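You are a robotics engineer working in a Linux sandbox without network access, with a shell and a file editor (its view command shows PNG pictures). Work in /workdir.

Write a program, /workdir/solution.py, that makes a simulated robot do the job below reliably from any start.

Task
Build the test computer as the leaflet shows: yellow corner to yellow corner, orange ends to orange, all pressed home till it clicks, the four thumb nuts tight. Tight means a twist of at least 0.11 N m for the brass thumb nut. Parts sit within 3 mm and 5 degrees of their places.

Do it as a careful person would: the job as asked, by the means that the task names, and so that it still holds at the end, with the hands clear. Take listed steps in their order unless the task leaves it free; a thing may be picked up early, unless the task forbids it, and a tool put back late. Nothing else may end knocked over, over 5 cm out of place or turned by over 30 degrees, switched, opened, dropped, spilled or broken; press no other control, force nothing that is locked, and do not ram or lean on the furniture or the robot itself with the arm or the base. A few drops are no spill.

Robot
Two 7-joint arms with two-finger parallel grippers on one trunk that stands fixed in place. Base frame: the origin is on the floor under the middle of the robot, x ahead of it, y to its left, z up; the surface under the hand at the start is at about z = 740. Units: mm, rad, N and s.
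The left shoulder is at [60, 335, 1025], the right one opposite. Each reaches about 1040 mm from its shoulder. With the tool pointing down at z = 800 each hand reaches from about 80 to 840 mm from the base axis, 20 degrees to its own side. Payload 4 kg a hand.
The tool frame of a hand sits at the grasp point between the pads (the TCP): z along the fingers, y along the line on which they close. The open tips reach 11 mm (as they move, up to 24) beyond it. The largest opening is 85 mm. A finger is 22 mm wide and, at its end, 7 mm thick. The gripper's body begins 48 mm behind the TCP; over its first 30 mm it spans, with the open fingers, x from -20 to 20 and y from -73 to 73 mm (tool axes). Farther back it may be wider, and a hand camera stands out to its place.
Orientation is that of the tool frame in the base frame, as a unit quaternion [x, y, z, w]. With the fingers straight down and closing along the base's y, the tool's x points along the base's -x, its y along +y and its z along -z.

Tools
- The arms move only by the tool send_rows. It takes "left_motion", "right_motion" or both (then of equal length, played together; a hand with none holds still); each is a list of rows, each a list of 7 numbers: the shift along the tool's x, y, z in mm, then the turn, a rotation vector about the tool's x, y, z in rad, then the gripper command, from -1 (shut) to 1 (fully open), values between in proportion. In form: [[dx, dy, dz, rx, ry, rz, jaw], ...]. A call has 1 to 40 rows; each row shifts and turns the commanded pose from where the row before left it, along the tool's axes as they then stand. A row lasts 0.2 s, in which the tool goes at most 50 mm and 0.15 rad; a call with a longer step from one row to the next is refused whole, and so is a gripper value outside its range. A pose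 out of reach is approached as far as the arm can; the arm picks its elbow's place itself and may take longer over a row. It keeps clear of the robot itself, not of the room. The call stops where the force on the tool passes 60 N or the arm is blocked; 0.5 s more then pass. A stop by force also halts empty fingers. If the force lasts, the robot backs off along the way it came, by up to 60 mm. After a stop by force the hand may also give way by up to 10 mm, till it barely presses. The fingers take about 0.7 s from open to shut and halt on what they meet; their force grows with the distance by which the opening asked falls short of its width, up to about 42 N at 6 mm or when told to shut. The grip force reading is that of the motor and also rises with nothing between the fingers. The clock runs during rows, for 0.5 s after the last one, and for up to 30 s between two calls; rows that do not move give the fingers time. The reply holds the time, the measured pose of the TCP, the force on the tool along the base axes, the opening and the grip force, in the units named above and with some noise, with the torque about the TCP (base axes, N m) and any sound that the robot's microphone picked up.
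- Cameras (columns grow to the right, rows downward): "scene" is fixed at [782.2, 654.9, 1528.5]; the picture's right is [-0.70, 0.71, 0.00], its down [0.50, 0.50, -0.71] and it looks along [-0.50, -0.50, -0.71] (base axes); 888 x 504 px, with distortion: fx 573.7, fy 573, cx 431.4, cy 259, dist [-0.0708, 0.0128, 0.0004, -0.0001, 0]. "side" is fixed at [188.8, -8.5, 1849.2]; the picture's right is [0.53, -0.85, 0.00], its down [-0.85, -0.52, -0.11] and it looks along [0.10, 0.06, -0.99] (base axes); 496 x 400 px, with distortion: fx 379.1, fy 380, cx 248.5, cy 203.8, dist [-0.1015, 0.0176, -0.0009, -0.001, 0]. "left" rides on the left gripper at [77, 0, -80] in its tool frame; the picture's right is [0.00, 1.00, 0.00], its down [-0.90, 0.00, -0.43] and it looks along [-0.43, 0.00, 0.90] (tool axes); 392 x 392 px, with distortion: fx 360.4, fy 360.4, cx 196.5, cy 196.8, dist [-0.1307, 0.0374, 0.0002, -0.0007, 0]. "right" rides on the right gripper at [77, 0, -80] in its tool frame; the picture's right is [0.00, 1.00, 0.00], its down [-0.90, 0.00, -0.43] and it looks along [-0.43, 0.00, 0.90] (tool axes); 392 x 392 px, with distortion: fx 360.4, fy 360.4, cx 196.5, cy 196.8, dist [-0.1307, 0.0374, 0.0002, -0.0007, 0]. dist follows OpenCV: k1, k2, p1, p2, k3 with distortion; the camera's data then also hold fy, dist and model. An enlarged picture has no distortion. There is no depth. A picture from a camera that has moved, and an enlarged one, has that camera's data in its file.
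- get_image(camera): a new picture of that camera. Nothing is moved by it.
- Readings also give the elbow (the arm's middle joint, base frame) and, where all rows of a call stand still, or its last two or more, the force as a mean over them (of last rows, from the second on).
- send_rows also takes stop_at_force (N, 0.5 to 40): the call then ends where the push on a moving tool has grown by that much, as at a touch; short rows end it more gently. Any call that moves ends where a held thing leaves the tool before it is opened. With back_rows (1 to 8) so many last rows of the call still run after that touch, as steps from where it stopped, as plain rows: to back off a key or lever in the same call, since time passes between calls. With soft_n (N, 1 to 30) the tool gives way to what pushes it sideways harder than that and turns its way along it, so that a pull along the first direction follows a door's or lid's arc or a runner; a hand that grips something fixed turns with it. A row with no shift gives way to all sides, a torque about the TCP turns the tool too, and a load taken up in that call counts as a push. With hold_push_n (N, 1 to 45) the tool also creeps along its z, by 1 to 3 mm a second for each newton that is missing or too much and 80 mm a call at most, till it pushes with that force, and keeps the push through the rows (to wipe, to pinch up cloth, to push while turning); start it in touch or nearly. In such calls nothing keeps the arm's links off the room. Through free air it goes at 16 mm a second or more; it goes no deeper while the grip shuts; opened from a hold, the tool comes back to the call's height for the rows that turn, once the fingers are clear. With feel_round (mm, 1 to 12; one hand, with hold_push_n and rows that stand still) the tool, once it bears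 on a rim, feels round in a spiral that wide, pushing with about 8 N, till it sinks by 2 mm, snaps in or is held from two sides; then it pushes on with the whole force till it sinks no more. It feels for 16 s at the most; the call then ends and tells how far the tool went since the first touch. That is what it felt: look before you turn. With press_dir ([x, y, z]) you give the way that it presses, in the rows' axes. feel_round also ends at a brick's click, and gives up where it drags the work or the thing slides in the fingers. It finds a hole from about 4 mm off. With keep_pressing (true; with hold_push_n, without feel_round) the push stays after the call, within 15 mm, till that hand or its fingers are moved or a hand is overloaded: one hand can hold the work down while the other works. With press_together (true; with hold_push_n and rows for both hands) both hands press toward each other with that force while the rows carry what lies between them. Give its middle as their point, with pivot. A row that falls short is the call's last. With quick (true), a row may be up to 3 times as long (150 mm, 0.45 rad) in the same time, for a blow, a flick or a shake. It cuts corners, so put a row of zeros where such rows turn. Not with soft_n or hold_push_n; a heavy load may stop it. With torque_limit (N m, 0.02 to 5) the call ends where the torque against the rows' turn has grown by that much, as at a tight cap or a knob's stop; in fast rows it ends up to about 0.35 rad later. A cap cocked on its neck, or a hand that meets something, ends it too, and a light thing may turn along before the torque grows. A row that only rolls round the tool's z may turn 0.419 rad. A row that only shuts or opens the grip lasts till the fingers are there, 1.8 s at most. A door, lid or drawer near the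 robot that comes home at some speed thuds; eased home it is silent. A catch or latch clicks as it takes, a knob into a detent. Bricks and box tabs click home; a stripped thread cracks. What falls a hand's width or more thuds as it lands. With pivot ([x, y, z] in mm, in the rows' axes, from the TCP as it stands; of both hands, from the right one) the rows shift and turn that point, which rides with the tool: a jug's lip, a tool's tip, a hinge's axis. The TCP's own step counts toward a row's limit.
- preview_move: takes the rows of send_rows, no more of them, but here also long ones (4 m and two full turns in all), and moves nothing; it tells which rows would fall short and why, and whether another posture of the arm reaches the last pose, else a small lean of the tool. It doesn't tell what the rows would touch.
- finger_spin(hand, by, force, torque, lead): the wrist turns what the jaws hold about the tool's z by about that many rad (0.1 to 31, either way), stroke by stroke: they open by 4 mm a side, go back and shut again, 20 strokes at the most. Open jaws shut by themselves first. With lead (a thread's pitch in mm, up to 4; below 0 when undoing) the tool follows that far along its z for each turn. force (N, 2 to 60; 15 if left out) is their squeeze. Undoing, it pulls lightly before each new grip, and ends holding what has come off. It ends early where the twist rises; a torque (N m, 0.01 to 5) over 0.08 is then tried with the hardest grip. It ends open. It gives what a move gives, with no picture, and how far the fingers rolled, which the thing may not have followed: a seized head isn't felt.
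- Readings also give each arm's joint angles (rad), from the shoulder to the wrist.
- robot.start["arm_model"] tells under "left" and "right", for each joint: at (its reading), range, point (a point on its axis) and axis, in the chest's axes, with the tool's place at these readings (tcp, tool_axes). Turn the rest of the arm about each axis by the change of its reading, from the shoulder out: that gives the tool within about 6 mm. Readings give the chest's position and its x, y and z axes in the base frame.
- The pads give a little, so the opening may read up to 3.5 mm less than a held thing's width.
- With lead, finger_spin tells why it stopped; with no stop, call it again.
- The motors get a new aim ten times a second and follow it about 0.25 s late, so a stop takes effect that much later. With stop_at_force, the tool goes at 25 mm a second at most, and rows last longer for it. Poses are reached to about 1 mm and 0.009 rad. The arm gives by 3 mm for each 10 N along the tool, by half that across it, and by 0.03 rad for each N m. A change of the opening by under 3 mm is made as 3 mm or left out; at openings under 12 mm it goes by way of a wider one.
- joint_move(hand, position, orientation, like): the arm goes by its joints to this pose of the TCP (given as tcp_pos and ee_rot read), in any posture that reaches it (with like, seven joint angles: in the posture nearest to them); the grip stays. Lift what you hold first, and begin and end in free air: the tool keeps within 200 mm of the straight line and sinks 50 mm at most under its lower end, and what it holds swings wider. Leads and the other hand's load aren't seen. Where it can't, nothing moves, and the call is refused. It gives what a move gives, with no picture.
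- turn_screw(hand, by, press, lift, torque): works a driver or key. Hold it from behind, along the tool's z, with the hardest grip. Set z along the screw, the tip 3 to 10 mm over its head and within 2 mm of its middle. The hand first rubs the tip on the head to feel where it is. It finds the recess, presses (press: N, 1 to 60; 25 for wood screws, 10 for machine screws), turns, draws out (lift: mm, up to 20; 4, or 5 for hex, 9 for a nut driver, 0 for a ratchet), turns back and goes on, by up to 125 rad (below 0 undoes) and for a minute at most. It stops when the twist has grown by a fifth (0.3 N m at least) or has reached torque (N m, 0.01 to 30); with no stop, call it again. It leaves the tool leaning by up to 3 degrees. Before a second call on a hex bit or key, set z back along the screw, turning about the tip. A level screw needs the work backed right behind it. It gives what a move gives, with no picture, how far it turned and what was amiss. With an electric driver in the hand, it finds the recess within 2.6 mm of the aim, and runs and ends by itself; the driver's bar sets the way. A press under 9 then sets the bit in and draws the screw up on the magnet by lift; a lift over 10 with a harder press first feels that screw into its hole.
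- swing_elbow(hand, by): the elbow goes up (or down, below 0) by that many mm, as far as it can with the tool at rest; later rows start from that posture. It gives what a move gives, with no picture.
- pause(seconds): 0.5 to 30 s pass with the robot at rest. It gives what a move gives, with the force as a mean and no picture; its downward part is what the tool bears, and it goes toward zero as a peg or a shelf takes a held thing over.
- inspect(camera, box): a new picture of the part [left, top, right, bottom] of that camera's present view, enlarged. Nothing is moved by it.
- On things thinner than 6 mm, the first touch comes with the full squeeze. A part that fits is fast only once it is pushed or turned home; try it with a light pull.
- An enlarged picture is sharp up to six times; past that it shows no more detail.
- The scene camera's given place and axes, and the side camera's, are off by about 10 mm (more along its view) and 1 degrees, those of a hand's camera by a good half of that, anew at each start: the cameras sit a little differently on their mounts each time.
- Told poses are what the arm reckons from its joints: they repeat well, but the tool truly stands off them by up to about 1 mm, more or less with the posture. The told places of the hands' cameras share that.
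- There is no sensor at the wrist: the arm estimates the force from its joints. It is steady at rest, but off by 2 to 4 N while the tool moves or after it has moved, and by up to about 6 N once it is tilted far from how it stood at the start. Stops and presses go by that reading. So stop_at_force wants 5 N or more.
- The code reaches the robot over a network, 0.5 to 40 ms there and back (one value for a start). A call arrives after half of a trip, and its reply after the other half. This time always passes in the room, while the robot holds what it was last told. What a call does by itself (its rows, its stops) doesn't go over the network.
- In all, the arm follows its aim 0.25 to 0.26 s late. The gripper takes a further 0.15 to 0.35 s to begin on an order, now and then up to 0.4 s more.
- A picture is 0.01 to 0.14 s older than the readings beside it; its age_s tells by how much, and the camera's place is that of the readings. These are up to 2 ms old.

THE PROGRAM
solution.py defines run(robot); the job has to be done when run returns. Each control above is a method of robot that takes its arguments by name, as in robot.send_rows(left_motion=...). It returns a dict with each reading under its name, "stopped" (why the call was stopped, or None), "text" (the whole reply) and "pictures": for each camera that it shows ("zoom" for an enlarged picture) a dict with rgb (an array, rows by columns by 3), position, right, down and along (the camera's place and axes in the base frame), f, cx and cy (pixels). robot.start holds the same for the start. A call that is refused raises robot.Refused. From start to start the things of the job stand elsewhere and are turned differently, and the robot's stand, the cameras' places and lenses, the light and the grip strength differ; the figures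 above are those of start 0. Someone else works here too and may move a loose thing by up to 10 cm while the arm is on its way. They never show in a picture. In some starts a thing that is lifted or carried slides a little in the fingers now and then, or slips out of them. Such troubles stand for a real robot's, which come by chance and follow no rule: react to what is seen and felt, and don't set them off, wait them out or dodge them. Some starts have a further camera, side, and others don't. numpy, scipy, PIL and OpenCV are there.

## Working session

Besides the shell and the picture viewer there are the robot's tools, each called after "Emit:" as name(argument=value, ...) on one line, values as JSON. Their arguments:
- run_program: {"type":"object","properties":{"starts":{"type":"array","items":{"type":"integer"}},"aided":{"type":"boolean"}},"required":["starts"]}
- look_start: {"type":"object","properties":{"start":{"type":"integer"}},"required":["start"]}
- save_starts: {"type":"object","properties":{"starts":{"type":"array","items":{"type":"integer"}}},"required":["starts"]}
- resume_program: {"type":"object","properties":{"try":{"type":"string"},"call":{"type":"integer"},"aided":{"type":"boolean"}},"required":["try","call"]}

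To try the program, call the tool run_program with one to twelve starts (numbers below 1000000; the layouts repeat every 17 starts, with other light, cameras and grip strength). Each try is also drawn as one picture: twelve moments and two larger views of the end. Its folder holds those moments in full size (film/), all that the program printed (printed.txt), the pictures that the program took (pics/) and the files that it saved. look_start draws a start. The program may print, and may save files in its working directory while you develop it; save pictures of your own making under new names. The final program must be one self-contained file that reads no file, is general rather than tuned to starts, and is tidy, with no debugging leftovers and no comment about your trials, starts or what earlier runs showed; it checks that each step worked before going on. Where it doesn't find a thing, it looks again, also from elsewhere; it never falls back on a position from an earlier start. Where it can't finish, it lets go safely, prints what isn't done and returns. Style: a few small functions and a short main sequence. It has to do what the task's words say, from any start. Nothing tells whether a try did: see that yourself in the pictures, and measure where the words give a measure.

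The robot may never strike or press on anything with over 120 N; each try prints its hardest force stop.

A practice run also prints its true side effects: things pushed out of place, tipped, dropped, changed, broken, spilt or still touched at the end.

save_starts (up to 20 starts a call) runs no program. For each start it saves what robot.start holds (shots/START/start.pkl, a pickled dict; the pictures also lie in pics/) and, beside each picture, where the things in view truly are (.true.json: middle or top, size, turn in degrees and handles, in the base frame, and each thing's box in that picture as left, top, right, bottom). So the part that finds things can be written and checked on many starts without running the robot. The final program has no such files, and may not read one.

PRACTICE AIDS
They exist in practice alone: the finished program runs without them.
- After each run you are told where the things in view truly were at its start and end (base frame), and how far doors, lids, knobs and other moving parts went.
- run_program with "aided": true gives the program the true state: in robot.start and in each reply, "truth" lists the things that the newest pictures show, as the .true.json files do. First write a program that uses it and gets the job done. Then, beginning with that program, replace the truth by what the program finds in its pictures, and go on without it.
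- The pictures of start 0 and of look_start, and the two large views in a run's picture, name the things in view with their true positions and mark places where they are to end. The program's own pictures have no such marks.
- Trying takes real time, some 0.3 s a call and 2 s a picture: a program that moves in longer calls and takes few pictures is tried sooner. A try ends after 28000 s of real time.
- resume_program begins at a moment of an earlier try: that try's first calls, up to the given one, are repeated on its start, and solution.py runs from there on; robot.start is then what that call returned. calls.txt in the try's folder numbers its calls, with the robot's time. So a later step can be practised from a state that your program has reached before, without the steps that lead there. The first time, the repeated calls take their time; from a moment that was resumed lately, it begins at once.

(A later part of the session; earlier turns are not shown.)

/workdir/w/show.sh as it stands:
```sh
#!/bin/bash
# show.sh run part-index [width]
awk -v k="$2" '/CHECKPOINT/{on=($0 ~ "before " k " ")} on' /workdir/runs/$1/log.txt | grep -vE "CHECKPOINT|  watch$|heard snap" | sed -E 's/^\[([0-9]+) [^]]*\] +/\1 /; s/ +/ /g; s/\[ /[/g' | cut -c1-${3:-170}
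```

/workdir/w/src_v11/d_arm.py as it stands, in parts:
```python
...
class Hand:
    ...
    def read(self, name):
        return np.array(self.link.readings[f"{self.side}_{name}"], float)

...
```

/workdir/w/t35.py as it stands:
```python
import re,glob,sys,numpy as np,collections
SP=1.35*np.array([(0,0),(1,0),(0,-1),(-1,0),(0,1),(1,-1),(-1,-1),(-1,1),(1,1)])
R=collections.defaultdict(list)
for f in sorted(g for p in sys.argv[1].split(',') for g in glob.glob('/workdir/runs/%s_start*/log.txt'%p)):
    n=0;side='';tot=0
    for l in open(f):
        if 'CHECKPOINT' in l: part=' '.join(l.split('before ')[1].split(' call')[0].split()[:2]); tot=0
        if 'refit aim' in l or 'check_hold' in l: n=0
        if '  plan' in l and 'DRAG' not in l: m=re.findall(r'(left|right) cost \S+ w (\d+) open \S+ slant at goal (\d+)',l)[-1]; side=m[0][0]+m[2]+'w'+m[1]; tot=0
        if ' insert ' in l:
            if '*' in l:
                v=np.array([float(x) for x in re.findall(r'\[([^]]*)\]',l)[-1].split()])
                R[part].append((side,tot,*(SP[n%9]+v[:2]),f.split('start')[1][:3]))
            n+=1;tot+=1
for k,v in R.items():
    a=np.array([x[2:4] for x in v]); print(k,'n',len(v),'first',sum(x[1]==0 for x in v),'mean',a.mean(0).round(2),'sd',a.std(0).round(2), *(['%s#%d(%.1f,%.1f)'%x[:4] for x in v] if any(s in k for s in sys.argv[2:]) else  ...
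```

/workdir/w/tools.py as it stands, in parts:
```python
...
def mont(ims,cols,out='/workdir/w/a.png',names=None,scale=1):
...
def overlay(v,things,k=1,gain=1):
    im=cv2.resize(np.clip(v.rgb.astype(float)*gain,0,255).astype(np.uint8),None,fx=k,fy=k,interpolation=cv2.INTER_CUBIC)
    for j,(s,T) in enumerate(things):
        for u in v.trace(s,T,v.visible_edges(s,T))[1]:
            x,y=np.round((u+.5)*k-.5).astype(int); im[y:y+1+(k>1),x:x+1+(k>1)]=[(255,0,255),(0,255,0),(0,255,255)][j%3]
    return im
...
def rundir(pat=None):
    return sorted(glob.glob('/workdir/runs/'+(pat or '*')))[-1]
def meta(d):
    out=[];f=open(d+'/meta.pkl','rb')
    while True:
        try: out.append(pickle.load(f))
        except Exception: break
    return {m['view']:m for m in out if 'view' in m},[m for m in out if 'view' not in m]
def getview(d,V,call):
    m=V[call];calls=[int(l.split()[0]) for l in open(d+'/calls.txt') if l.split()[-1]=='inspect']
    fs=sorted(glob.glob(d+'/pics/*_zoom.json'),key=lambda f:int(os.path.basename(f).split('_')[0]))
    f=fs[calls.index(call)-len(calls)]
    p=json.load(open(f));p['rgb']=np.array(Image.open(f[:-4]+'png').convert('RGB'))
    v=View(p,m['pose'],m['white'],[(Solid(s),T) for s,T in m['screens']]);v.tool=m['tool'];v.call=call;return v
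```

Emit:
run_program(starts=[1037,1039,1041,1042,1043,1046,1047,1049,1052])

```text
start 1037: the program ran to its end; ended at 2242 s after 1238 calls; force stops 0; side effects: none; picture: runs/037_start1037/film.png
truly, at the start (base frame, mm): green mainboard middle [458.0, 385.0, 782.0], turned -90.0 degrees; processor middle [340.0, -90.0, 767.0], turned -90.0 degrees; brass thumb nut middle [396.0, 513.0, 758.0], turned -24.0 degrees; brass thumb nut middle [254.0, 494.0, 758.0], turned 117.0 degrees; brass thumb nut middle [313.0, 381.0, 758.0], turned -80.0 degrees; brass thumb nut middle [263.0, 126.0, 758.0], turned 103.0 degrees; socket frame middle [336.0, -172.0, 764.0], turned -90.0 degrees; chipset heat sink middle [290.0, -301.0, 757.0], turned -140.0 degrees; wireless module middle [249.0, 22.0, 755.0], turned -122.0 degrees; security module middle [270.0, -145.0, 769.0], turned -90.0 degrees; beeper module middle [338.0, -299.0, 757.0], turned 58.0 degrees; boot stick middle [270.0, -255.0, 778.0], turned -90.0 degrees; white memory module middle [443.0, -236.0, 769.0], turned -90.0 degrees; white memory module middle [443.0, -284.0, 769.0], turned -90.0 degrees; tower cooler middle [453.0, -95.0, 808.0], turned -90.0 degrees; cooler fan middle [596.0, -191.0, 781.0], turned 178.0 degrees
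truly, at the end (base frame, mm): green mainboard middle [399.0, 117.0, 794.0], turned -90.0 degrees; processor middle [376.0, 112.0, 784.0], turned -90.0 degrees; brass thumb nut middle [479.0, 1.0, 866.0], turned -119.0 degrees; brass thumb nut middle [312.0, 213.0, 786.0], turned -87.0 degrees; brass thumb nut middle [484.0, 213.0, 786.0], turned -166.0 degrees; brass thumb nut middle [450.0, 21.0, 786.0], turned 75.0 degrees; socket frame middle [377.0, 112.0, 782.0], turned 90.0 degrees; chipset heat sink middle [446.0, 131.0, 788.0], turned 90.0 degrees; wireless module middle [438.0, 54.0, 796.0], turned -90.0 degrees; security module middle [445.0, 91.0, 793.0], turned -90.0 degrees; beeper module middle [482.0, 182.0, 790.0], turned -90.0 degrees; boot stick middle [315.0, 137.0, 802.0], turned -90.0 degrees; white memory module middle [394.0, 180.0, 797.0], turned -90.0 degrees; white memory module middle [394.0, 199.0, 798.0], turned -90.0 degrees; tower cooler middle [377.0, 126.0, 836.0], turned -90.0 degrees; cooler fan middle [376.0, 145.0, 854.0], turned -90.0 degrees
Attempt 1: the mainboard has left the fingers.
Attempt 1: the processor has left the fingers.
Attempt 1: out of the left arm's reach.
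The computer is built.

start 1039: the program ran to its end; ended at 2493 s after 1326 calls; force stops 0; side effects: none; picture: runs/037_start1039/film.png
truly, at the start (base frame, mm): green mainboard middle [458.0, 285.0, 782.0], turned -90.0 degrees; processor middle [340.0, -190.0, 767.0], turned -90.0 degrees; brass thumb nut middle [261.0, 256.0, 758.0], turned -29.0 degrees; brass thumb nut middle [329.0, 339.0, 758.0], turned -132.0 degrees; brass thumb nut middle [339.0, 271.0, 758.0], turned -52.0 degrees; brass thumb nut middle [313.0, 231.0, 758.0], turned -104.0 degrees; socket frame middle [336.0, -272.0, 764.0], turned -90.0 degrees; chipset heat sink middle [338.0, -382.0, 761.0], turned 137.0 degrees; wireless module middle [239.0, -166.0, 755.0], turned -157.0 degrees; security module middle [270.0, -245.0, 769.0], turned -90.0 degrees; beeper module middle [221.0, -261.0, 746.0], turned 0.0 degrees; boot stick middle [270.0, -355.0, 778.0], turned -90.0 degrees; white memory module middle [443.0, -336.0, 769.0], turned -90.0 degrees; white memory module middle [443.0, -384.0, 769.0], turned -90.0 degrees; tower cooler middle [445.0, -201.0, 785.0], turned -91.0 degrees; cooler fan middle [453.0, -278.0, 792.0], turned -90.0 degrees
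truly, at the end (base frame, mm): green mainboard middle [398.0, 17.0, 794.0], turned -90.0 degrees; processor middle [376.0, 12.0, 784.0], turned -90.0 degrees; brass thumb nut middle [484.0, 114.0, 786.0], turned -6.0 degrees; brass thumb nut middle [479.0, -98.0, 866.0], turned -112.0 degrees; brass thumb nut middle [312.0, 114.0, 786.0], turned -73.0 degrees; brass thumb nut middle [450.0, -78.0, 786.0], turned 27.0 degrees; socket frame middle [376.0, 12.0, 782.0], turned -90.0 degrees; chipset heat sink middle [445.0, 32.0, 788.0], turned -90.0 degrees; wireless module middle [438.0, -44.0, 796.0], turned -90.0 degrees; security module middle [445.0, -8.0, 793.0], turned 90.0 degrees; beeper module middle [481.0, 83.0, 790.0], turned -90.0 degrees; boot stick middle [314.0, 37.0, 803.0], turned -90.0 degrees; white memory module middle [393.0, 81.0, 797.0], turned -90.0 degrees; white memory module middle [393.0, 100.0, 798.0], turned -90.0 degrees; tower cooler middle [376.0, 27.0, 836.0], turned -90.0 degrees; cooler fan middle [376.0, 45.0, 854.0], turned -90.0 degrees
Attempt 1: the fingers missed the thumb nut.
Attempt 1: the thumb nut has left the fingers.
Attempt 2: the thumb nut has left the fingers.
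Attempt 3: the nut does not come tight.
The computer is built.

start 1041: the program ran to its end; ended at 1950 s after 1064 calls; force stops 0; side effects: none; picture: runs/037_start1041/film.png
truly, at the start (base frame, mm): green mainboard middle [458.0, 235.0, 782.0], turned -90.0 degrees; processor middle [340.0, -240.0, 767.0], turned -90.0 degrees; brass thumb nut middle [229.0, 271.0, 747.0], turned -26.0 degrees; brass thumb nut middle [267.0, 240.0, 758.0], turned 163.0 degrees; brass thumb nut middle [328.0, 244.0, 758.0], turned -15.0 degrees; brass thumb nut middle [255.0, 142.0, 758.0], turned 139.0 degrees; socket frame middle [336.0, -322.0, 764.0], turned -90.0 degrees; chipset heat sink middle [307.0, -407.0, 761.0], turned -114.0 degrees; wireless module middle [247.0, -258.0, 755.0], turned 26.0 degrees; security module middle [270.0, -295.0, 769.0], turned -90.0 degrees; beeper module middle [292.0, -201.0, 757.0], turned 91.0 degrees; boot stick middle [270.0, -405.0, 778.0], turned -90.0 degrees; white memory module middle [443.0, -386.0, 769.0], turned -90.0 degrees; white memory module middle [443.0, -434.0, 769.0], turned -90.0 degrees; tower cooler middle [453.0, -245.0, 808.0], turned -90.0 degrees; cooler fan middle [453.0, -328.0, 792.0], turned -90.0 degrees
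truly, at the end (base frame, mm): green mainboard middle [398.0, -33.0, 794.0], turned -90.0 degrees; processor middle [376.0, -38.0, 784.0], turned -90.0 degrees; brass thumb nut middle [479.0, -149.0, 866.0], turned 16.0 degrees; brass thumb nut middle [484.0, 63.0, 786.0], turned 158.0 degrees; brass thumb nut middle [312.0, 64.0, 786.0], turned -23.0 degrees; brass thumb nut middle [450.0, -129.0, 786.0], turned 110.0 degrees; socket frame middle [376.0, -38.0, 782.0], turned -90.0 degrees; chipset heat sink middle [445.0, -18.0, 788.0], turned -90.0 degrees; wireless module middle [438.0, -95.0, 796.0], turned 90.0 degrees; beeper module middle [481.0, 33.0, 790.0], turned 90.0 degrees; boot stick middle [314.0, -13.0, 802.0], turned -90.0 degrees; white memory module middle [393.0, 31.0, 797.0], turned -90.0 degrees; white memory module middle [393.0, 50.0, 797.0], turned -90.0 degrees; tower cooler middle [376.0, -23.0, 836.0], turned -90.0 degrees; cooler fan middle [376.0, -5.0, 854.0], turned -90.0 degrees; small video card middle [480.0, -72.0, 820.0], turned -90.0 degrees
The computer is built.

start 1042: the program ran to its end; ended at 1938 s after 1045 calls; force stops 0; side effects: none; picture: runs/037_start1042/film.png
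truly, at the start (base frame, mm): green mainboard middle [458.0, 235.0, 782.0], turned -90.0 degrees; processor middle [340.0, -240.0, 767.0], turned -90.0 degrees; brass thumb nut middle [320.0, 327.0, 758.0], turned -63.0 degrees; brass thumb nut middle [223.0, 222.0, 748.0], turned 86.0 degrees; brass thumb nut middle [278.0, 226.0, 758.0], turned -90.0 degrees; brass thumb nut middle [326.0, 143.0, 758.0], turned 150.0 degrees; socket frame middle [336.0, -322.0, 764.0], turned -90.0 degrees; chipset heat sink middle [264.0, -472.0, 751.0], turned -150.0 degrees; wireless module middle [244.0, -333.0, 755.0], turned 9.0 degrees; security module middle [270.0, -295.0, 769.0], turned -90.0 degrees; beeper module middle [228.0, -118.0, 746.0], turned -98.0 degrees; boot stick middle [270.0, -405.0, 778.0], turned -90.0 degrees; white memory module middle [443.0, -386.0, 769.0], turned -90.0 degrees; white memory module middle [443.0, -434.0, 769.0], turned -90.0 degrees; tower cooler middle [453.0, -245.0, 808.0], turned -90.0 degrees; cooler fan middle [453.0, -328.0, 792.0], turned -90.0 degrees
truly, at the end (base frame, mm): green mainboard middle [398.0, -32.0, 794.0], turned -90.0 degrees; processor middle [376.0, -37.0, 784.0], turned -90.0 degrees; brass thumb nut middle [312.0, 63.0, 786.0], turned 28.0 degrees; brass thumb nut middle [479.0, -148.0, 866.0], turned -143.0 degrees; brass thumb nut middle [484.0, 64.0, 786.0], turned -179.0 degrees; brass thumb nut middle [450.0, -128.0, 786.0], turned 155.0 degrees; socket frame middle [376.0, -37.0, 782.0], turned -90.0 degrees; chipset heat sink middle [445.0, -17.0, 788.0], turned 90.0 degrees; wireless module middle [438.0, -95.0, 796.0], turned 90.0 degrees; beeper module middle [481.0, 34.0, 790.0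], turned -90.0 degrees; boot stick middle [314.0, -12.0, 802.0], turned -90.0 degrees; white memory module middle [393.0, 31.0, 798.0], turned -90.0 degrees; white memory module middle [394.0, 50.0, 798.0], turned -90.0 degrees; tower cooler middle [376.0, -23.0, 836.0], turned -89.0 degrees; cooler fan middle [376.0, -4.0, 854.0], turned -90.0 degrees; small video card middle [480.0, -71.0, 820.0], turned -90.0 degrees
The computer is built.

start 1043: the program ran to its end; ended at 2944 s after 1675 calls; force stops 0; side effects: none; picture: runs/037_start1043/film.png
truly, at the start (base frame, mm): green mainboard middle [458.0, 235.0, 782.0], turned -90.0 degrees; processor middle [340.0, -240.0, 767.0], turned -90.0 degrees; brass thumb nut middle [323.0, 299.0, 758.0], turned 79.0 degrees; brass thumb nut middle [239.0, 219.0, 758.0], turned 13.0 degrees; brass thumb nut middle [255.0, 284.0, 758.0], turned 90.0 degrees; brass thumb nut middle [213.0, 51.0, 748.0], turned 91.0 degrees; socket frame middle [336.0, -322.0, 764.0], turned -90.0 degrees; chipset heat sink middle [256.0, -126.0, 760.0], turned -52.0 degrees; wireless module middle [228.0, -393.0, 751.0], turned -7.0 degrees; security module middle [270.0, -295.0, 769.0], turned -90.0 degrees; beeper module middle [256.0, -445.0, 757.0], turned 13.0 degrees; boot stick middle [270.0, -405.0, 778.0], turned -90.0 degrees; white memory module middle [443.0, -386.0, 769.0], turned -90.0 degrees; white memory module middle [443.0, -434.0, 769.0], turned -90.0 degrees; tower cooler middle [453.0, -245.0, 808.0], turned -90.0 degrees; cooler fan middle [453.0, -328.0, 792.0], turned -90.0 degrees
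truly, at the end (base frame, mm): green mainboard middle [398.0, -33.0, 794.0], turned -90.0 degrees; processor middle [376.0, -38.0, 784.0], turned -90.0 degrees; brass thumb nut middle [313.0, 63.0, 786.0], turned 100.0 degrees; brass thumb nut middle [485.0, 62.0, 786.0], turned -160.0 degrees; brass thumb nut middle [480.0, -150.0, 866.0], turned 120.0 degrees; brass thumb nut middle [451.0, -129.0, 786.0], turned 105.0 degrees; socket frame middle [376.0, -38.0, 782.0], turned -90.0 degrees; chipset heat sink middle [446.0, -19.0, 788.0], turned -90.0 degrees; wireless module middle [438.0, -95.0, 796.0], turned 90.0 degrees; security module middle [445.0, -59.0, 793.0], turned 90.0 degrees; beeper module middle [482.0, 32.0, 790.0], turned 90.0 degrees; boot stick middle [315.0, -13.0, 802.0], turned -90.0 degrees; white memory module middle [394.0, 30.0, 797.0], turned -90.0 degrees; white memory module middle [394.0, 49.0, 798.0], turned -90.0 degrees; tower cooler middle [377.0, -24.0, 836.0], turned -90.0 degrees; cooler fan middle [377.0, -5.0, 854.0], turned -90.0 degrees
Attempt 1: the mainboard has left the fingers.
Attempt 1: the beeper module has left the fingers.
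Attempt 2: out of the right arm's reach.
Attempt 3: out of the right arm's reach.
Attempt 4: out of the right arm's reach.
Attempt 5: out of the left arm's reach.
Attempt 1: the memory module has left the fingers.
The computer is built.

start 1046: the program ran to its end; ended at 2319 s after 1312 calls; force stops 0; side effects: none; picture: runs/037_start1046/film.png
truly, at the start (base frame, mm): green mainboard middle [608.0, 35.0, 782.0], turned -90.0 degrees; processor middle [490.0, -440.0, 767.0], turned -90.0 degrees; brass thumb nut middle [462.0, 164.0, 758.0], turned 65.0 degrees; brass thumb nut middle [377.0, 46.0, 747.0], turned 59.0 degrees; brass thumb nut middle [405.0, 128.0, 758.0], turned -50.0 degrees; brass thumb nut middle [404.0, -47.0, 758.0], turned -55.0 degrees; socket frame middle [486.0, -522.0, 764.0], turned -90.0 degrees; chipset heat sink middle [383.0, -659.0, 754.0], turned -135.0 degrees; wireless module middle [384.0, -492.0, 754.0], turned -59.0 degrees; security module middle [420.0, -495.0, 769.0], turned -90.0 degrees; beeper module middle [445.0, -608.0, 757.0], turned -38.0 degrees; boot stick middle [420.0, -605.0, 778.0], turned -90.0 degrees; white memory module middle [593.0, -586.0, 769.0], turned -90.0 degrees; white memory module middle [593.0, -634.0, 769.0], turned -90.0 degrees; tower cooler middle [603.0, -445.0, 808.0], turned -90.0 degrees; cooler fan middle [603.0, -528.0, 792.0], turned -90.0 degrees
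truly, at the end (base frame, mm): green mainboard middle [546.0, -232.0, 794.0], turned -89.0 degrees; processor middle [524.0, -238.0, 784.0], turned -89.0 degrees; brass thumb nut middle [629.0, -347.0, 866.0], turned 31.0 degrees; brass thumb nut middle [631.0, -135.0, 786.0], turned -40.0 degrees; brass thumb nut middle [459.0, -137.0, 786.0], turned -93.0 degrees; brass thumb nut middle [599.0, -327.0, 786.0], turned -14.0 degrees; socket frame middle [524.0, -237.0, 782.0], turned -89.0 degrees; chipset heat sink middle [593.0, -216.0, 788.0], turned -89.0 degrees; wireless module middle [587.0, -293.0, 796.0], turned 91.0 degrees; security module middle [594.0, -256.0, 793.0], turned -89.0 degrees; beeper module middle [628.0, -165.0, 790.0], turned 91.0 degrees; boot stick middle [462.0, -213.0, 802.0], turned -89.0 degrees; white memory module middle [541.0, -169.0, 797.0], turned -89.0 degrees; white memory module middle [540.0, -150.0, 797.0], turned -89.0 degrees; tower cooler middle [524.0, -223.0, 836.0], turned -89.0 degrees; cooler fan middle [524.0, -204.0, 854.0], turned -89.0 degrees
Attempt 1: the wireless module is not in its place.
Attempt 1: the memory module has left the fingers.
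The computer is built.

start 1047: the program ran to its end; ended at 1968 s after 1084 calls; force stops 0; side effects: none; picture: runs/037_start1047/film.png
truly, at the start (base frame, mm): green mainboard middle [458.0, 285.0, 782.0], turned -90.0 degrees; processor middle [340.0, -190.0, 767.0], turned -90.0 degrees; brass thumb nut middle [247.0, 390.0, 758.0], turned -48.0 degrees; brass thumb nut middle [336.0, 301.0, 758.0], turned 37.0 degrees; brass thumb nut middle [337.0, 384.0, 758.0], turned -83.0 degrees; brass thumb nut middle [247.0, 4.0, 758.0], turned -67.0 degrees; socket frame middle [336.0, -272.0, 764.0], turned -90.0 degrees; chipset heat sink middle [304.0, -397.0, 760.0], turned 176.0 degrees; wireless module middle [355.0, -415.0, 751.0], turned -91.0 degrees; security module middle [270.0, -245.0, 769.0], turned -90.0 degrees; beeper module middle [269.0, -131.0, 757.0], turned 39.0 degrees; boot stick middle [270.0, -355.0, 778.0], turned -90.0 degrees; white memory module middle [443.0, -336.0, 769.0], turned -90.0 degrees; white memory module middle [443.0, -384.0, 769.0], turned -90.0 degrees; tower cooler middle [453.0, -195.0, 808.0], turned -90.0 degrees; cooler fan middle [453.0, -278.0, 792.0], turned -90.0 degrees
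truly, at the end (base frame, mm): green mainboard middle [399.0, 18.0, 794.0], turned -90.0 degrees; processor middle [377.0, 12.0, 784.0], turned -90.0 degrees; brass thumb nut middle [479.0, -99.0, 866.0], turned 45.0 degrees; brass thumb nut middle [485.0, 113.0, 786.0], turned -98.0 degrees; brass thumb nut middle [313.0, 114.0, 786.0], turned -137.0 degrees; brass thumb nut middle [450.0, -79.0, 786.0], turned -49.0 degrees; socket frame middle [377.0, 13.0, 782.0], turned -90.0 degrees; chipset heat sink middle [446.0, 33.0, 788.0], turned -90.0 degrees; wireless module middle [439.0, -45.0, 796.0], turned -90.0 degrees; security module middle [446.0, -8.0, 793.0], turned 90.0 degrees; beeper module middle [482.0, 83.0, 790.0], turned -90.0 degrees; boot stick middle [315.0, 38.0, 802.0], turned -90.0 degrees; white memory module middle [394.0, 81.0, 798.0], turned -90.0 degrees; white memory module middle [394.0, 100.0, 797.0], turned -90.0 degrees; tower cooler middle [377.0, 27.0, 836.0], turned -90.0 degrees; cooler fan middle [377.0, 46.0, 854.0], turned -90.0 degrees
Attempt 1: the thumb nut has left the fingers.
The computer is built.

start 1049: the program ran to its end; ended at 2268 s after 1263 calls; force stops 0; side effects: none; picture: runs/037_start1049/film.png
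truly, at the start (base frame, mm): green mainboard middle [608.0, -65.0, 782.0], turned -90.0 degrees; processor middle [490.0, -540.0, 767.0], turned -90.0 degrees; brass thumb nut middle [480.0, 59.0, 758.0], turned 20.0 degrees; brass thumb nut middle [410.0, -83.0, 758.0], turned 140.0 degrees; brass thumb nut middle [392.0, -40.0, 758.0], turned -27.0 degrees; brass thumb nut middle [700.0, -257.0, 758.0], turned 21.0 degrees; socket frame middle [486.0, -622.0, 764.0], turned -90.0 degrees; chipset heat sink middle [461.0, -764.0, 754.0], turned -112.0 degrees; wireless module middle [384.0, -497.0, 754.0], turned -59.0 degrees; security module middle [420.0, -595.0, 769.0], turned -90.0 degrees; beeper module middle [397.0, -769.0, 752.0], turned -74.0 degrees; boot stick middle [420.0, -705.0, 778.0], turned -90.0 degrees; white memory module middle [593.0, -686.0, 769.0], turned -90.0 degrees; white memory module middle [593.0, -734.0, 769.0], turned -90.0 degrees; tower cooler middle [603.0, -545.0, 808.0], turned -90.0 degrees; cooler fan middle [603.0, -628.0, 792.0], turned -90.0 degrees
truly, at the end (base frame, mm): green mainboard middle [547.0, -333.0, 794.0], turned -90.0 degrees; processor middle [526.0, -339.0, 784.0], turned -90.0 degrees; brass thumb nut middle [634.0, -237.0, 786.0], turned 125.0 degrees; brass thumb nut middle [600.0, -429.0, 786.0], turned -173.0 degrees; brass thumb nut middle [462.0, -237.0, 786.0], turned -73.0 degrees; brass thumb nut middle [629.0, -449.0, 866.0], turned -2.0 degrees; socket frame middle [525.0, -338.0, 782.0], turned 0.0 degrees; chipset heat sink middle [594.0, -318.0, 788.0], turned -90.0 degrees; wireless module middle [587.0, -395.0, 796.0], turned 90.0 degrees; security module middle [594.0, -358.0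, 793.0], turned -90.0 degrees; beeper module middle [630.0, -267.0, 790.0], turned 90.0 degrees; boot stick middle [463.0, -313.0, 802.0], turned -90.0 degrees; white memory module middle [543.0, -270.0, 797.0], turned -90.0 degrees; white memory module middle [543.0, -251.0, 797.0], turned -90.0 degrees; tower cooler middle [525.0, -324.0, 836.0], turned -90.0 degrees; cooler fan middle [525.0, -305.0, 854.0], turned -90.0 degrees
Attempt 1: the security module is not in its place.
Attempt 1: out of the right arm's reach.
Attempt 2: out of the left arm's reach.
The computer is built.

start 1052: the program ran to its end; ended at 2355 s after 1310 calls; force stops 0; side effects: none; picture: runs/037_start1052/film.png
truly, at the start (base frame, mm): green mainboard middle [458.0, 235.0, 782.0], turned -90.0 degrees; processor middle [340.0, -240.0, 767.0], turned -90.0 degrees; brass thumb nut middle [241.0, 202.0, 758.0], turned -144.0 degrees; brass thumb nut middle [289.0, 294.0, 758.0], turned 38.0 degrees; brass thumb nut middle [333.0, 272.0, 758.0], turned 108.0 degrees; brass thumb nut middle [240.0, 52.0, 758.0], turned 30.0 degrees; socket frame middle [336.0, -322.0, 764.0], turned -90.0 degrees; chipset heat sink middle [324.0, -457.0, 756.0], turned 94.0 degrees; wireless module middle [231.0, -248.0, 752.0], turned 28.0 degrees; security module middle [270.0, -295.0, 769.0], turned -90.0 degrees; beeper module middle [373.0, -489.0, 746.0], turned 111.0 degrees; boot stick middle [270.0, -405.0, 778.0], turned -90.0 degrees; white memory module middle [443.0, -386.0, 769.0], turned -90.0 degrees; white memory module middle [443.0, -434.0, 769.0], turned -90.0 degrees; tower cooler middle [452.0, -241.0, 785.0], turned -108.0 degrees; cooler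 fan middle [453.0, -328.0, 792.0], turned -90.0 degrees
truly, at the end (base frame, mm): green mainboard middle [399.0, -33.0, 794.0], turned -90.0 degrees; processor middle [376.0, -37.0, 784.0], turned -90.0 degrees; brass thumb nut middle [485.0, 63.0, 786.0], turned -13.0 degrees; brass thumb nut middle [313.0, 63.0, 786.0], turned -8.0 degrees; brass thumb nut middle [479.0, -149.0, 866.0], turned 148.0 degrees; brass thumb nut middle [450.0, -129.0, 786.0], turned 131.0 degrees; socket frame middle [377.0, -37.0, 782.0], turned -90.0 degrees; chipset heat sink middle [446.0, -18.0, 788.0], turned -90.0 degrees; wireless module middle [439.0, -94.0, 796.0], turned 90.0 degrees; security module middle [446.0, -58.0, 793.0], turned -90.0 degrees; beeper module middle [482.0, 33.0, 790.0], turned 90.0 degrees; boot stick middle [315.0, -12.0, 802.0], turned -90.0 degrees; white memory module middle [394.0, 31.0, 797.0], turned -90.0 degrees; white memory module middle [394.0, 50.0, 798.0], turned -90.0 degrees; tower cooler middle [377.0, -23.0, 836.0], turned -90.0 degrees; cooler fan middle [377.0, -4.0, 854.0], turned -90.0 degrees
Attempt 1: the beeper module has slid too far in the fingers.
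Attempt 2: out of the right arm's reach.
Attempt 3: out of the right arm's reach.
Attempt 4: out of the right arm's reach.
Attempt 1: the cooler fan is not where it was.
The computer is built.
```

```bash
cd /workdir; for r in 1043 1052 1049; do echo == $r; w/show.sh 037_start$r 9 170 | grep -v "watch\|changes\|feel set\|put_away\|overlook\|narrow\|grasped"; done
```

```text
== 1043
817 plan beeper module [-139.6 -424. -21.7] tilt 90 DETOUR slant 11 right cost 8.2 w 12 open 21/26 slant at goal 11
821 refit grasp BEEPER moved [-0.1 0.4 -0. ] [-0.2 -0.3 0.4] score 0.55
834 release beeper module [-51.4 256.9 -22.1] tilt 90 F [0.4 0.7 0.9] w 12.2
851 recognise beeper module None 0 [-41. 259.] 3 views 0.58 L 1 [-50.8 256.8 -20.4] tilt 90 mid [358.9 226.3 757.6]
851 plan beeper module [-50.8 256.8 -20.4] tilt 90 ready slant 40 left cost 15.8 w 12 open 26/26 slant at goal 50
854 refit grasp BEEPER moved [0.1 0.5 -0.5] [-0.1 -1. 0.1] score 0.63
864 STOPPED send_rows stopped in row 6 (left hand): the held thing left the tool; the commanded pose is now the measured one
865 TROUBLE send the beeper module has left the fingers
888 recognise beeper module black 202 [-52. 182.] 3 views 0.58 L 1 [-64.3 183.5 -21.7] tilt 89 mid [344.9 146. 756.6]
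916 plan beeper module [-64.3 183.5 -21.7] tilt 89 ready slant 49 right cost 15.0 w 12 open 26/26 slant at goal 40
921 refit grasp BEEPER moved [-0.2 -0. -0. ] [-0.2 -0.4 -0.3] score 0.58
930 TROUBLE travel out of the right arm's reach
932 release beeper module [-63.2 182.7 -21.5] tilt 88 F [1.1 -1.6 3.8] w 12.2
952 recognise beeper module None 0 [-53. 179.] 3 views 0.56 L 1 [-62.9 182.9 -19.9] tilt 93 mid [346.2 145.6 757.4]
968 recognise beeper module black 185 [-50. 181.] 3 views 0.57 L 1 [-63.3 182.5 -21.4] tilt 88 mid [346. 145.5 756.9]
996 plan beeper module [-63.3 182.5 -21.4] tilt 88 ready slant 48 right cost 16.0 w 12 open 26/26 slant at goal 40
1001 refit grasp BEEPER moved [-0.1 -0.3 -0. ] [-0.2 -0.5 -0.2] score 0.55
1010 TROUBLE travel out of the right arm's reach
1012 release beeper module [-62.2 183.4 -21.2] tilt 88 F [1.1 1.7 4.9] w 11.5
1032 recognise beeper module None 0 [-52. 180.] 3 views 0.55 L 1 [-61.7 184.1 -19.9] tilt 93 mid [347.4 146.6 757.5]
1049 recognise beeper module black 179 [-49. 182.] 3 views 0.57 L 1 [-62.3 183.7 -21.6] tilt 89 mid [346.9 146.4 756.7]
1078 plan beeper module [-62.3 183.7 -21.6] tilt 89 ready slant 49 right cost 17.4 w 12 open 26/26 slant at goal 40
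1083 refit grasp BEEPER moved [-0.1 -0.1 -0. ] [-0.2 -0.4 -0.2] score 0.58
1092 TROUBLE travel out of the right arm's reach
1094 release beeper module [-61.7 183.3 -21.8] tilt 89 F [0.7 1.7 1.2] w 12.2
1114 recognise beeper module None 0 [-52. 180.] 3 views 0.55 L 1 [-61.4 183.4 -19.7] tilt 94 mid [347.8 146.2 757.5]
1132 recognise beeper module black 193 [-48. 182.] 3 views 0.55 L 1 [-61.7 182.8 -21.3] tilt 88 mid [347.6 145.9 757. ]
1159 plan beeper module [-61.4 183.4 -19.7] tilt 94 DETOUR slant 5 left cost 4.6 w 12 open 26/26 slant at goal 5
1162 refit grasp BEEPER moved [-0. -0.3 -0. ] [-0.2 0.1 1.3] score 0.47
1173 release beeper module [-50.7 254.8 -19. ] tilt 94 F [0.3 -0.2 1.8] w 11.5
1193 recognise beeper module None 0 [-41. 259.] 3 views 0.62 L 1 [-51. 254.7 -21.9] tilt 88 mid [357.7 226.8 756.4]
1193 plan beeper module [-51. 254.7 -21.9] tilt 88 ready slant 39 left cost 21.2 w 12 open 26/26 slant at goal 50
1197 refit grasp BEEPER moved [-0.1 -0.1 0.2] [-0.1 0.4 -0. ] score 0.63
1216 survey measure_slip got 1 of 2
1216 side check 2 views 0.46 [-0.5 -0.1 1.3] [-1.1 -1.7 1.8] 
1220 hold 1 views 0.35 [0.1 -0.1 0. ] [0.1 0.3 0.1] free [0.1 0.3 0.1] 0.35/0.34
1221 refit aim BOARD moved [0.6 -0.4 -0. ] [-0. 0. -0.1] score 0.58
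1230 insert feel:[-0.4 0.4 6.2] 19:[0.2 -0.1 5.4] F5 25:[0.7 -0.4 5. ] F5
1240 insert feel:[-0.1 0.3 5.3] 19:[-0.4 -1. 4.5] F5 25:[-1.5 -3.7 2.6] F4
1242 spots False
1250 survey measure_slip got 1 of 2
1250 side check 2 views 0.4 [0.4 0.1 0.7] [41.6 1.9 -33.3] 
1250 TROUBLE travel out of the left arm's reach
1254 release beeper module [79.9 260.7 -28. ] tilt 1 F [2.6 3. 2.2] w 12.2
1276 recognise beeper module None 0 [80. 261.] 3 views 0.59 L 1 [76.3 262.9 -27.3] tilt 0 mid [474.5 229.6 762.5]
1292 recognise beeper module black 379 [-39. 414.] 3 views 0.02 L 0.6 [-27.9 416.9 -18.6] tilt 140 mid [364.1 387.5 750.4]
1318 plan beeper module [76.3 262.9 -27.3] tilt 0 ready slant 0 left cost 3.7 w 12 open 26/26 slant at goal 0
1321 refit grasp BEEPER moved [-0.2 0.1 -0. ] [0.7 0.2 0.7] score 0.65
1337 survey measure_slip got 1 of 2
1337 side check 2 views 0.57 [-0.6 0.2 0.2] [0.1 2.3 -1.1] 
1341 hold 1 views 0.4 [0.3 -0. 0.2] [0.4 0.7 -0.3] free [0.4 0.7 -0.3] 0.40/0.40
1342 refit aim BOARD moved [0.2 1.1 0. ] [0.1 -0. 0. ] score 0.77
1349 insert feel:[0.3 -0.4 5. ] 19:[0.3 -0.7 -1.1] F5*
1349 spots True
1349 release beeper module [84.4 65.8 -0.5] tilt 0 F [0.3 0.4 4.8] w 12.2
1352 placed, clicks 1
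== 1052
672 plan beeper module [-13.9 -452.4 -32.3] tilt 91 DETOUR slant 4 right cost 9.9 w 24 open 32/38 slant at goal 4
675 refit grasp BEEPER moved [0.5 -0.4 -0. ] [-0.4 0.5 0.6] score 0.52
688 release beeper module [-4.6 271.7 -19.6] tilt 91 F [-0.8 -0.3 1.3] w 23.6
705 recognise beeper module None 0 [-1. 262.] 3 views 0.6 L 1 [-7.9 272.1 -23.3] tilt 88 mid [395.7 228.3 755.3]
705 plan beeper module [-7.9 272.1 -23.3] tilt 88 ready slant 49 left cost 20.3 w 12 open 17/26 slant at goal 40
709 refit grasp BEEPER moved [0.3 0.4 -0. ] [0. -0.3 -0.1] score 0.58
724 survey measure_slip got 0 of 2
724 side check 1 views 0.49 [0.5 0.2 0.3] [11.2 3.6 12.8] 
727 hold 1 views 0.4 [-0.3 -0.1 -0.2] [0.1 -1. -0.4] free [0.1 -1. -0.4] 0.40/0.34
728 refit aim BOARD moved [-1.1 0.6 -0. ] [-0. 0.1 -0. ] score 0.65
728 TROUBLE place the beeper module has slid too far in the fingers
731 release beeper module [-11.2 255.1 -21.2] tilt 88 F [-1.6 1. 2.5] w 12.0
752 recognise beeper module None 0 [-1. 259.] 3 views 0.65 L 1 [-7.1 248.9 -22.5] tilt 90 mid [402.8 220.7 755.9]
752 plan beeper module [-7.1 248.9 -22.5] tilt 90 DETOUR slant 3 left cost 4.5 w 12 open 26/26 slant at goal 3
755 refit grasp BEEPER moved [-0.4 -0. -0. ] [0. -0.7 0. ] score 0.52
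765 release beeper module [95.7 149.4 -21.6] tilt 90 F [0. 0.4 1.5] w 11.6
784 recognise beeper module None 0 [100. 159.] 3 views 0.58 L 1 [97.5 148.6 -23.2] tilt 89 mid [501.2 126.3 755.4]
801 recognise beeper module black 207 [103. 163.] 3 views 0.58 L 1 [97.4 148.7 -23.3] tilt 89 mid [501.1 126.4 755.3]
827 plan beeper module [97.4 148.7 -23.3] tilt 89 DETOUR slant 6 left cost 6.1 w 12 open 26/26 slant at goal 6
830 refit grasp BEEPER moved [0.8 0.3 -0. ] [-0.9 0.2 0.5] score 0.58
841 release beeper module [95.3 271.4 -20.6] tilt 89 F [-0.3 0. 1.4] w 11.6
859 recognise beeper module None 0 [99. 262.] 3 views 0.6 L 1 [87.9 269.2 -22.5] tilt 89 mid [491.4 225.3 756. ]
859 plan beeper module [87.9 269.2 -22.5] tilt 89 ready slant 49 right cost 16.8 w 12 open 26/26 slant at goal 40
863 refit grasp BEEPER moved [0.9 -0.5 -0. ] [-0.2 -0.3 -0.6] score 0.54
872 TROUBLE travel out of the right arm's reach
874 release beeper module [87.1 269.8 -22.2] tilt 89 F [-3. -1.3 6.6] w 12.0
893 recognise beeper module None 0 [91. 260.] 3 views 0.62 L 1 [86. 270.9 -22.6] tilt 91 mid [489.3 226.9 755.4]
893 plan beeper module [86. 270.9 -22.6] tilt 91 ready slant 51 right cost 18.9 w 12 open 26/26 slant at goal 40
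897 refit grasp BEEPER moved [1.1 -0.3 -0. ] [-0.9 -0.5 0.1] score 0.5
906 TROUBLE travel out of the right arm's reach
908 release beeper module [86.2 271. -22.4] tilt 92 F [-3.3 -1.7 5.5] w 12.0
927 recognise beeper module None 0 [90. 261.] 3 views 0.6 L 1 [84.6 271.2 -22.7] tilt 89 mid [488.3 227.3 755.8]
927 plan beeper module [84.6 271.2 -22.7] tilt 89 ready slant 49 right cost 19.4 w 12 open 26/26 slant at goal 40
931 refit grasp BEEPER moved [1.1 -0.5 -0. ] [-0.1 -0.3 -0.6] score 0.54
940 TROUBLE travel out of the right arm's reach
942 release beeper module [84.2 271. -22.9] tilt 89 F [-3.7 -0.6 4.7] w 12.0
961 recognise beeper module None 0 [88. 261.] 3 views 0.61 L 1 [83.7 272.8 -22.9] tilt 89 mid [486.9 228.7 755.6]
961 plan beeper module [83.7 272.8 -22.9] tilt 89 ready slant 50 left cost 24.4 w 12 open 17/26 slant at goal 40
964 refit grasp BEEPER moved [-0.3 0.9 -0. ] [-0.2 -0.3 -0.1] score 0.55
979 survey measure_slip got 0 of 2
979 side check 1 views 0.42 [0.4 -0.1 0.3] [-2.9 0.9 -4.8] 
982 hold 1 views 0.45 [-0. -0.2 -0. ] [0. 0.4 -0.3] free [0. 0.4 -0.3] 0.45/0.43
983 refit aim BOARD moved [-1. 1.1 -0.2] [-0. 0. -0.] score 0.72
990 insert feel:[-0. 0. 4.7] 19:[0.8 -0.4 -1.6] F4*
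990 spots True
990 release beeper module [83.8 66.3 -1. ] tilt 1 F [0.5 -1.1 3.9] w 12.0
993 placed, clicks 1
== 1049
789 plan beeper module [-150.1 -435.6 -15.6] tilt 179 DETOUR slant 1 right cost 5.6 w 12 open 26/26 slant at goal 1
792 refit grasp BEEPER moved [0.3 0.2 -0. ] [0.7 -0.5 0.3] score 0.51
804 release beeper module [100.8 260.3 -4.7] tilt 179 F [-0.5 0.5 -0.9] w 11.9
821 recognise beeper module None 0 [101. 260.] 3 views 0.57 L 1 [100.7 259. -4.3] tilt 180 mid [647.9 -73.9 762.3]
821 plan beeper module [100.7 259. -4.3] tilt 180 DETOUR slant 40 right cost 14.3 w 5 open 19/19 slant at goal 50
825 refit grasp BEEPER moved [-0.2 0.2 0.5] [0.3 -0.2 0.2] score 0.54
836 release beeper module [-48.3 268.3 -21.6] tilt 90 F [-1.8 0.1 -0.2] w 5.0
853 recognise beeper module None 0 [-41. 261.] 3 views 0.57 L 1 [-48.9 267.7 -21.6] tilt 90 mid [506.6 -73.5 756.9]
853 plan beeper module [-48.9 267.7 -21.6] tilt 90 ready slant 50 right cost 16.9 w 12 open 21/26 slant at goal 40
858 refit grasp BEEPER moved [-0.2 0.3 -0. ] [0.3 0.3 0. ] score 0.51
872 survey measure_slip got 0 of 2
872 side check 1 views 0.35 [3.2 -0. 2. ] [-65.9 11.6 -60.1] 
872 TROUBLE travel out of the right arm's reach
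877 release beeper module [-29.4 260.8 -20.4] tilt 90 F [-3.2 -0.1 2.7] w 11.9
896 recognise beeper module None 0 [-40. 261.] 3 views 0.61 L 1 [-32. 254. -21.3] tilt 91 mid [503.6 -79.8 756.9]
896 plan beeper module [-32. 254. -21.3] tilt 91 ready slant 51 left cost 20.1 w 12 open 26/17 slant at goal 40
899 refit grasp BEEPER moved [0.4 0.3 -0. ] [0.1 1. 0. ] score 0.48
916 survey measure_slip got 1 of 2
916 side check 2 views 0.44 [2.5 0. -1.9] [-52.7 -1.6 -65.7] 
916 TROUBLE travel out of the left arm's reach
920 release beeper module [80.9 260.3 -26. ] tilt 2 F [0.8 -0.6 6.7] w 11.9
941 recognise beeper module None 0 [81. 260.] 3 views 0.63 L 1 [80.4 261.3 -29.4] tilt 1 mid [627.8 -71.8 760.7]
941 plan beeper module [80.4 261.3 -29.4] tilt 1 ready slant 1 right cost 3.7 w 12 open 26/26 slant at goal 0
944 refit grasp BEEPER moved [0.1 -1. 0. ] [-0.5 -0. -1. ] score 0.63
961 survey measure_slip got 1 of 2
961 side check 2 views 0.32 [-1.6 -0.1 1.3] [0.6 3. -0. ] 
965 hold 1 views 0.45 [0.1 -0. 0.1] [0. 0.3 0. ] free [0. 0.3 0. ] 0.45/0.45
966 refit aim BOARD moved [0.3 -0.4 0. ] [0. 0. 0.1] score 0.61
973 insert feel:[-0.4 -0.6 2.7] 19:[-0.3 -0.8 -4.2] F5*
973 spots True
973 release beeper module [82.4 64.6 -3.8] tilt 0 F [-0.3 -1.2 4.9] w 11.9
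976 placed, clicks 1
```

```bash
cd /workdir; python3 w/t35.py 037; for d in runs/037_*; do w/show.sh $(basename $d) 15 200 | grep "insert\|hold\|side"; done; grep -h "overlook" runs/037_start1046/log.txt | cut -c1-120
```

```text
6 chipset n 9 first 8 mean [0.12 0.21] sd [0.3  0.46]
7 wireless n 9 first 6 mean [ 0.08 -0.18] sd [0.15 0.36]
8 security n 9 first 7 mean [ 0.08 -0.04] sd [0.3  0.47]
9 beeper n 9 first 8 mean [ 0.13 -0.24] sd [0.34 0.42]
10 boot n 9 first 8 mean [0.05 0.01] sd [0.31 0.5 ]
11 memory n 9 first 8 mean [ 0.47 -0.17] sd [0.39 0.32]
12 memory n 9 first 6 mean [0.61 0.54] sd [0.34 0.97]
13 tower n 9 first 9 mean [0.43 0.08] sd [0.41 0.29]
14 cooler n 9 first 9 mean [-0.29  0.07] sd [0.4  0.46]
15 video n 9 first 8 mean [1.16 0.57] sd [0.18 0.64]
5 socket n 3 first 3 mean [-0.17  0.03] sd [0.12 0.24]
1162 hold 1 views 0.57 [0.6 -0.3 0.4] [-0. 0. -0.] free [-0.2 0.6 -0.3] 0.57/0.53
1172 insert feel:[0.3 0.4 6.4] 19:[0.7 0.8 4.2] F4 34:[0.9 0.8 -0.2] F4*
1077 hold 1 views 0.6 [0.2 -0.2 0.1] [-0. 0. -0.] free [-0.5 1.6 -0. ] 0.60/0.55
1087 insert feel:[-0. 0.8 7.4] 19:[1.4 0.4 5.1] F3 34:[1.2 1.5 0.5] F3*
978 side check 2 views 0.61 [0.9 -0.3 -1.3] [1.8 -1. 0.4] 
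995 hold 1 views 0.6 [-0.1 0.2 -0.1] [0. -0. -0.] free [0.5 -0.1 -0.1] 0.60/0.57
1005 insert feel:[0.2 -0.6 8. ] 19:[1. -0.6 6. ] F4 34:[1.2 -0.4 1. ] F4*
930 hold 1 views 0.6 [0.1 -0.1 0. ] [-0. 0. -0.] free [-0.3 1.6 0. ] 0.60/0.56
940 insert feel:[-0.3 0.4 7.3] 19:[0.8 0.8 4.9] F3 34:[1.2 1.1 0.4] F2*
1589 hold 1 views 0.68 [-0.2 -0.3 -0.2] [0. 0. 0.] free [-0.5 0.8 0. ] 0.64/0.68
1597 insert feel:[0.2 0.7 8.7] 19:[-0.2 0.7 8.6] F3
1605 insert feel:[-0.5 0.5 8.9] 19:[-0.5 0.4 8.6] F3
1615 insert feel:[-0.1 0.9 9.6] 19:[0.7 1.2 6.7] F4 34:[1.3 1.7 1.9] F4*
1244 hold 1 views 0.54 [-0.1 -0.1 -0.1] [-0. 0. -0.] free [0.8 0.2 0.2] 0.53/0.54
1254 insert feel:[-0.5 0.6 7.9] 19:[1.4 0.1 5.1] F5 34:[1.3 0.2 0.5] F4*
1014 hold 1 views 0.6 [0. -0.1 0. ] [-0. 0. -0.] free [-0.3 1.4 -0.2] 0.60/0.57
1024 insert feel:[-0.4 0.4 7.2] 19:[1.2 0.7 5.3] F4 34:[1.4 1.1 0.3] F3*
1196 hold 1 views 0.57 [0.3 0.1 0.2] [0. 0. -0.] free [0.4 0.3 -0. ] 0.57/0.55
1206 insert feel:[0. -0.4 7.5] 19:[0.8 -0.7 4.6] F3 34:[1.1 -0.4 0.4] F4*
1239 hold 1 views 0.63 [0.2 -0.1 0.2] [-0. 0. -0.] free [-0.5 -0. -0.1] 0.63/0.58
1249 insert feel:[0.2 0.6 7.4] 19:[1. 0.7 5.3] F3 34:[0.8 0.9 0.5] F3*
[272 359 c57]   overlook right [ 0.3 -0.  -0.1] at [ 0.3 -0.4  0. ] 0.63
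[329 561 c59]   overlook right [-0.9 -0.5 -0.1] at [-0.6 -0.9 -0. ] 0.64
[387 732 c62]   overlook right [ 0.6 -0.2 -0.1] at [ 0.  -1.  -0.1] 0.6
[447 905 c64]   overlook right [-0.4  0.2  0. ] at [-0.4 -0.8 -0.1] 0.6
[484 952 c67]   overlook right [0.1 0.2 0. ] at [-0.3 -0.7 -0. ] 0.61
[532 1028 c77]   overlook right [-0.4 -0.1 -0. ] at [-0.6 -0.7 -0. ] 0.6
[566 1075 c79]   overlook right [ 0.1 -0.1  0. ] at [-0.5 -0.8 -0. ] 0.59
[678 1270 c102]   overlook right [ 0.1 -0.1 -0. ] at [-0.5 -0.9 -0.1] 0.59
[844 1526 c140]   overlook right [-0.1  0.2  0. ] at [-0.5 -0.7 -0.1] 0.61
[877 1570 c142]   overlook right [-0.1  0.   0. ] at [-0.6 -0.7 -0.1] 0.59
[985 1736 c158]   overlook right [-1.6  1.3  0.9] at [-2.2  0.7  0.8] 0.63
[1018 1781 c160]   overlook right [ 0.2 -0.  -0. ] at [-2.   0.6  0.8] 0.62
[1038 1815 c161]   overlook right [-0.   0.1  0.1] at [-2.   0.7  0.9] 0.5
[1112 1940 c178]   overlook right [-0.4 -0.1 -0.1] at [-2.4  0.6  0.8] 0.59
[1157 2004 c179]   overlook right [0.3 0.3 0. ] at [-2.1  0.9  0.8] 0.57
[1193 2055 c181]   overlook right [0.1 0.1 0. ] at [-2.1  1.   0.8] 0.57
[1226 2113 c183]   overlook right [-0.1 -0.4 -0.1] at [-2.1  0.6  0.7] 0.61
[1261 2159 c185]   overlook right [ 0.1  0.1 -0. ] at [-2.   0.7  0.7] 0.58
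```

```bash
cd /workdir; cat > w/t50.py <<'E'
exec(open('/workdir/w/tools.py').read())
ims=[];names=[]
for run,calls in eval(sys.argv[1]):
    d=rundir(run);V,M=meta(d)
    for m in M:
        if 'label' in m and int(m['label'].split('_')[0]) in calls and m['solid']==sys.argv[2]:
            for c in m['views'][:2]:
                v=getview(d,V,c); s=globals()[m['solid']]
                ims.append(overlay(v,[(s,m['T'])]+([(s,m['T0'])] if 'T0' in m and 'side' in m['label'] else []),1,float(os.environ.get('GAIN',1.8)))); names.append('%s %s %.2f'%(run[-4:],m['label'],m['score']))
mont(ims,3,names=names)
E
python3 w/t50.py "[('037_start1049',(853,858,872,899,916))]" BEEPER; awk -F'[][ ]' '$2>=899 && $2<=908' runs/037_start1049/raw.txt | cut -c1-210
```

```text
[900 1669.3] send_rows l 3  [455.5, -80.6, 799.6] F [3.3, -1.3, 2.4] M [0.03, 0.38, 0.26] w 25.7 0.1 q [1.534, 0.942, 0.496, 1.873, 1.314, 0.456, -2.616] left joints allow a turn about the tool's z of: [5.76, -
[901 1670.2] send_rows l 2  [455.0, -81.1, 798.6] F [2.2, -0.6, 1.5] M [-0.11, 0.19, 0.1] w 25.7 0.1 q [1.534, 0.941, 0.499, 1.876, 1.321, 0.443, -2.627] left joints allow a turn about the tool's z of: [5.76, -
[902 1671.1] send_rows l 2  [454.8, -80.3, 798.7] F [1.8, -1.7, 1.1] M [0.06, 0.06, 0.17] w 25.7 0.1 q [1.539, 0.944, 0.504, 1.88, 1.332, 0.442, -2.634] left joints allow a turn about the tool's z of: [5.76, -0
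[903 1674.2] send_rows l 13 {'stop_at_force': 9} [482.2, -80.2, 776.3] F [-0.1, -2.4, 3.5] M [0.0, 0.1, 0.19] w 25.7 0.1 q [1.501, 1.016, 0.539, 1.84, 1.398, 0.379, -2.698] left joints allow a turn about the to
[904 1674.9] send_rows l 1 {'stop_at_force': 9} [482.3, -79.8, 776.2] F [0.2, -2.8, 3.8] M [-0.03, 0.12, 0.13] w 25.7 0.0 q [1.496, 1.016, 0.531, 1.833, 1.377, 0.391, -2.681] left joints allow a turn about the 
[905 1676.0] send_rows l 1  [482.4, -76.6, 776.1] F [-0.3, 0.8, 5.0] M [0.13, 0.16, 0.29] w 11.9 31.2 q [1.494, 1.016, 0.529, 1.836, 1.372, 0.396, -2.677] left joints allow a turn about the tool's z of: [5.76, 
[906 1677.7] send_rows l 6  [483.0, -79.1, 781.2] F [3.6, -1.2, 0.5] M [0.05, 0.15, 0.05] w 11.9 30.9 q [1.492, 1.002, 0.527, 1.836, 1.37, 0.396, -2.665] left joints allow a turn about the tool's z of: [5.76, -
[907 1679.0] send_rows l 4 {'stop_at_force': 25} [482.8, -76.9, 790.3] F [4.3, -1.6, 0.0] M [0.02, 0.21, 0.27] w 11.9 30.2 q [1.477, 0.972, 0.504, 1.834, 1.33, 0.419, -2.602] left joints allow a turn about the 
[908 1680.1] send_rows l 3  [481.8, -76.4, 822.0] F [2.7, -1.4, 0.6] M [-0.02, 0.2, 0.21] w 11.9 31.1 q [1.473, 0.897, 0.489, 1.847, 1.29, 0.464, -2.519] left joints allow a turn about the tool's z of: [5.585, 
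```

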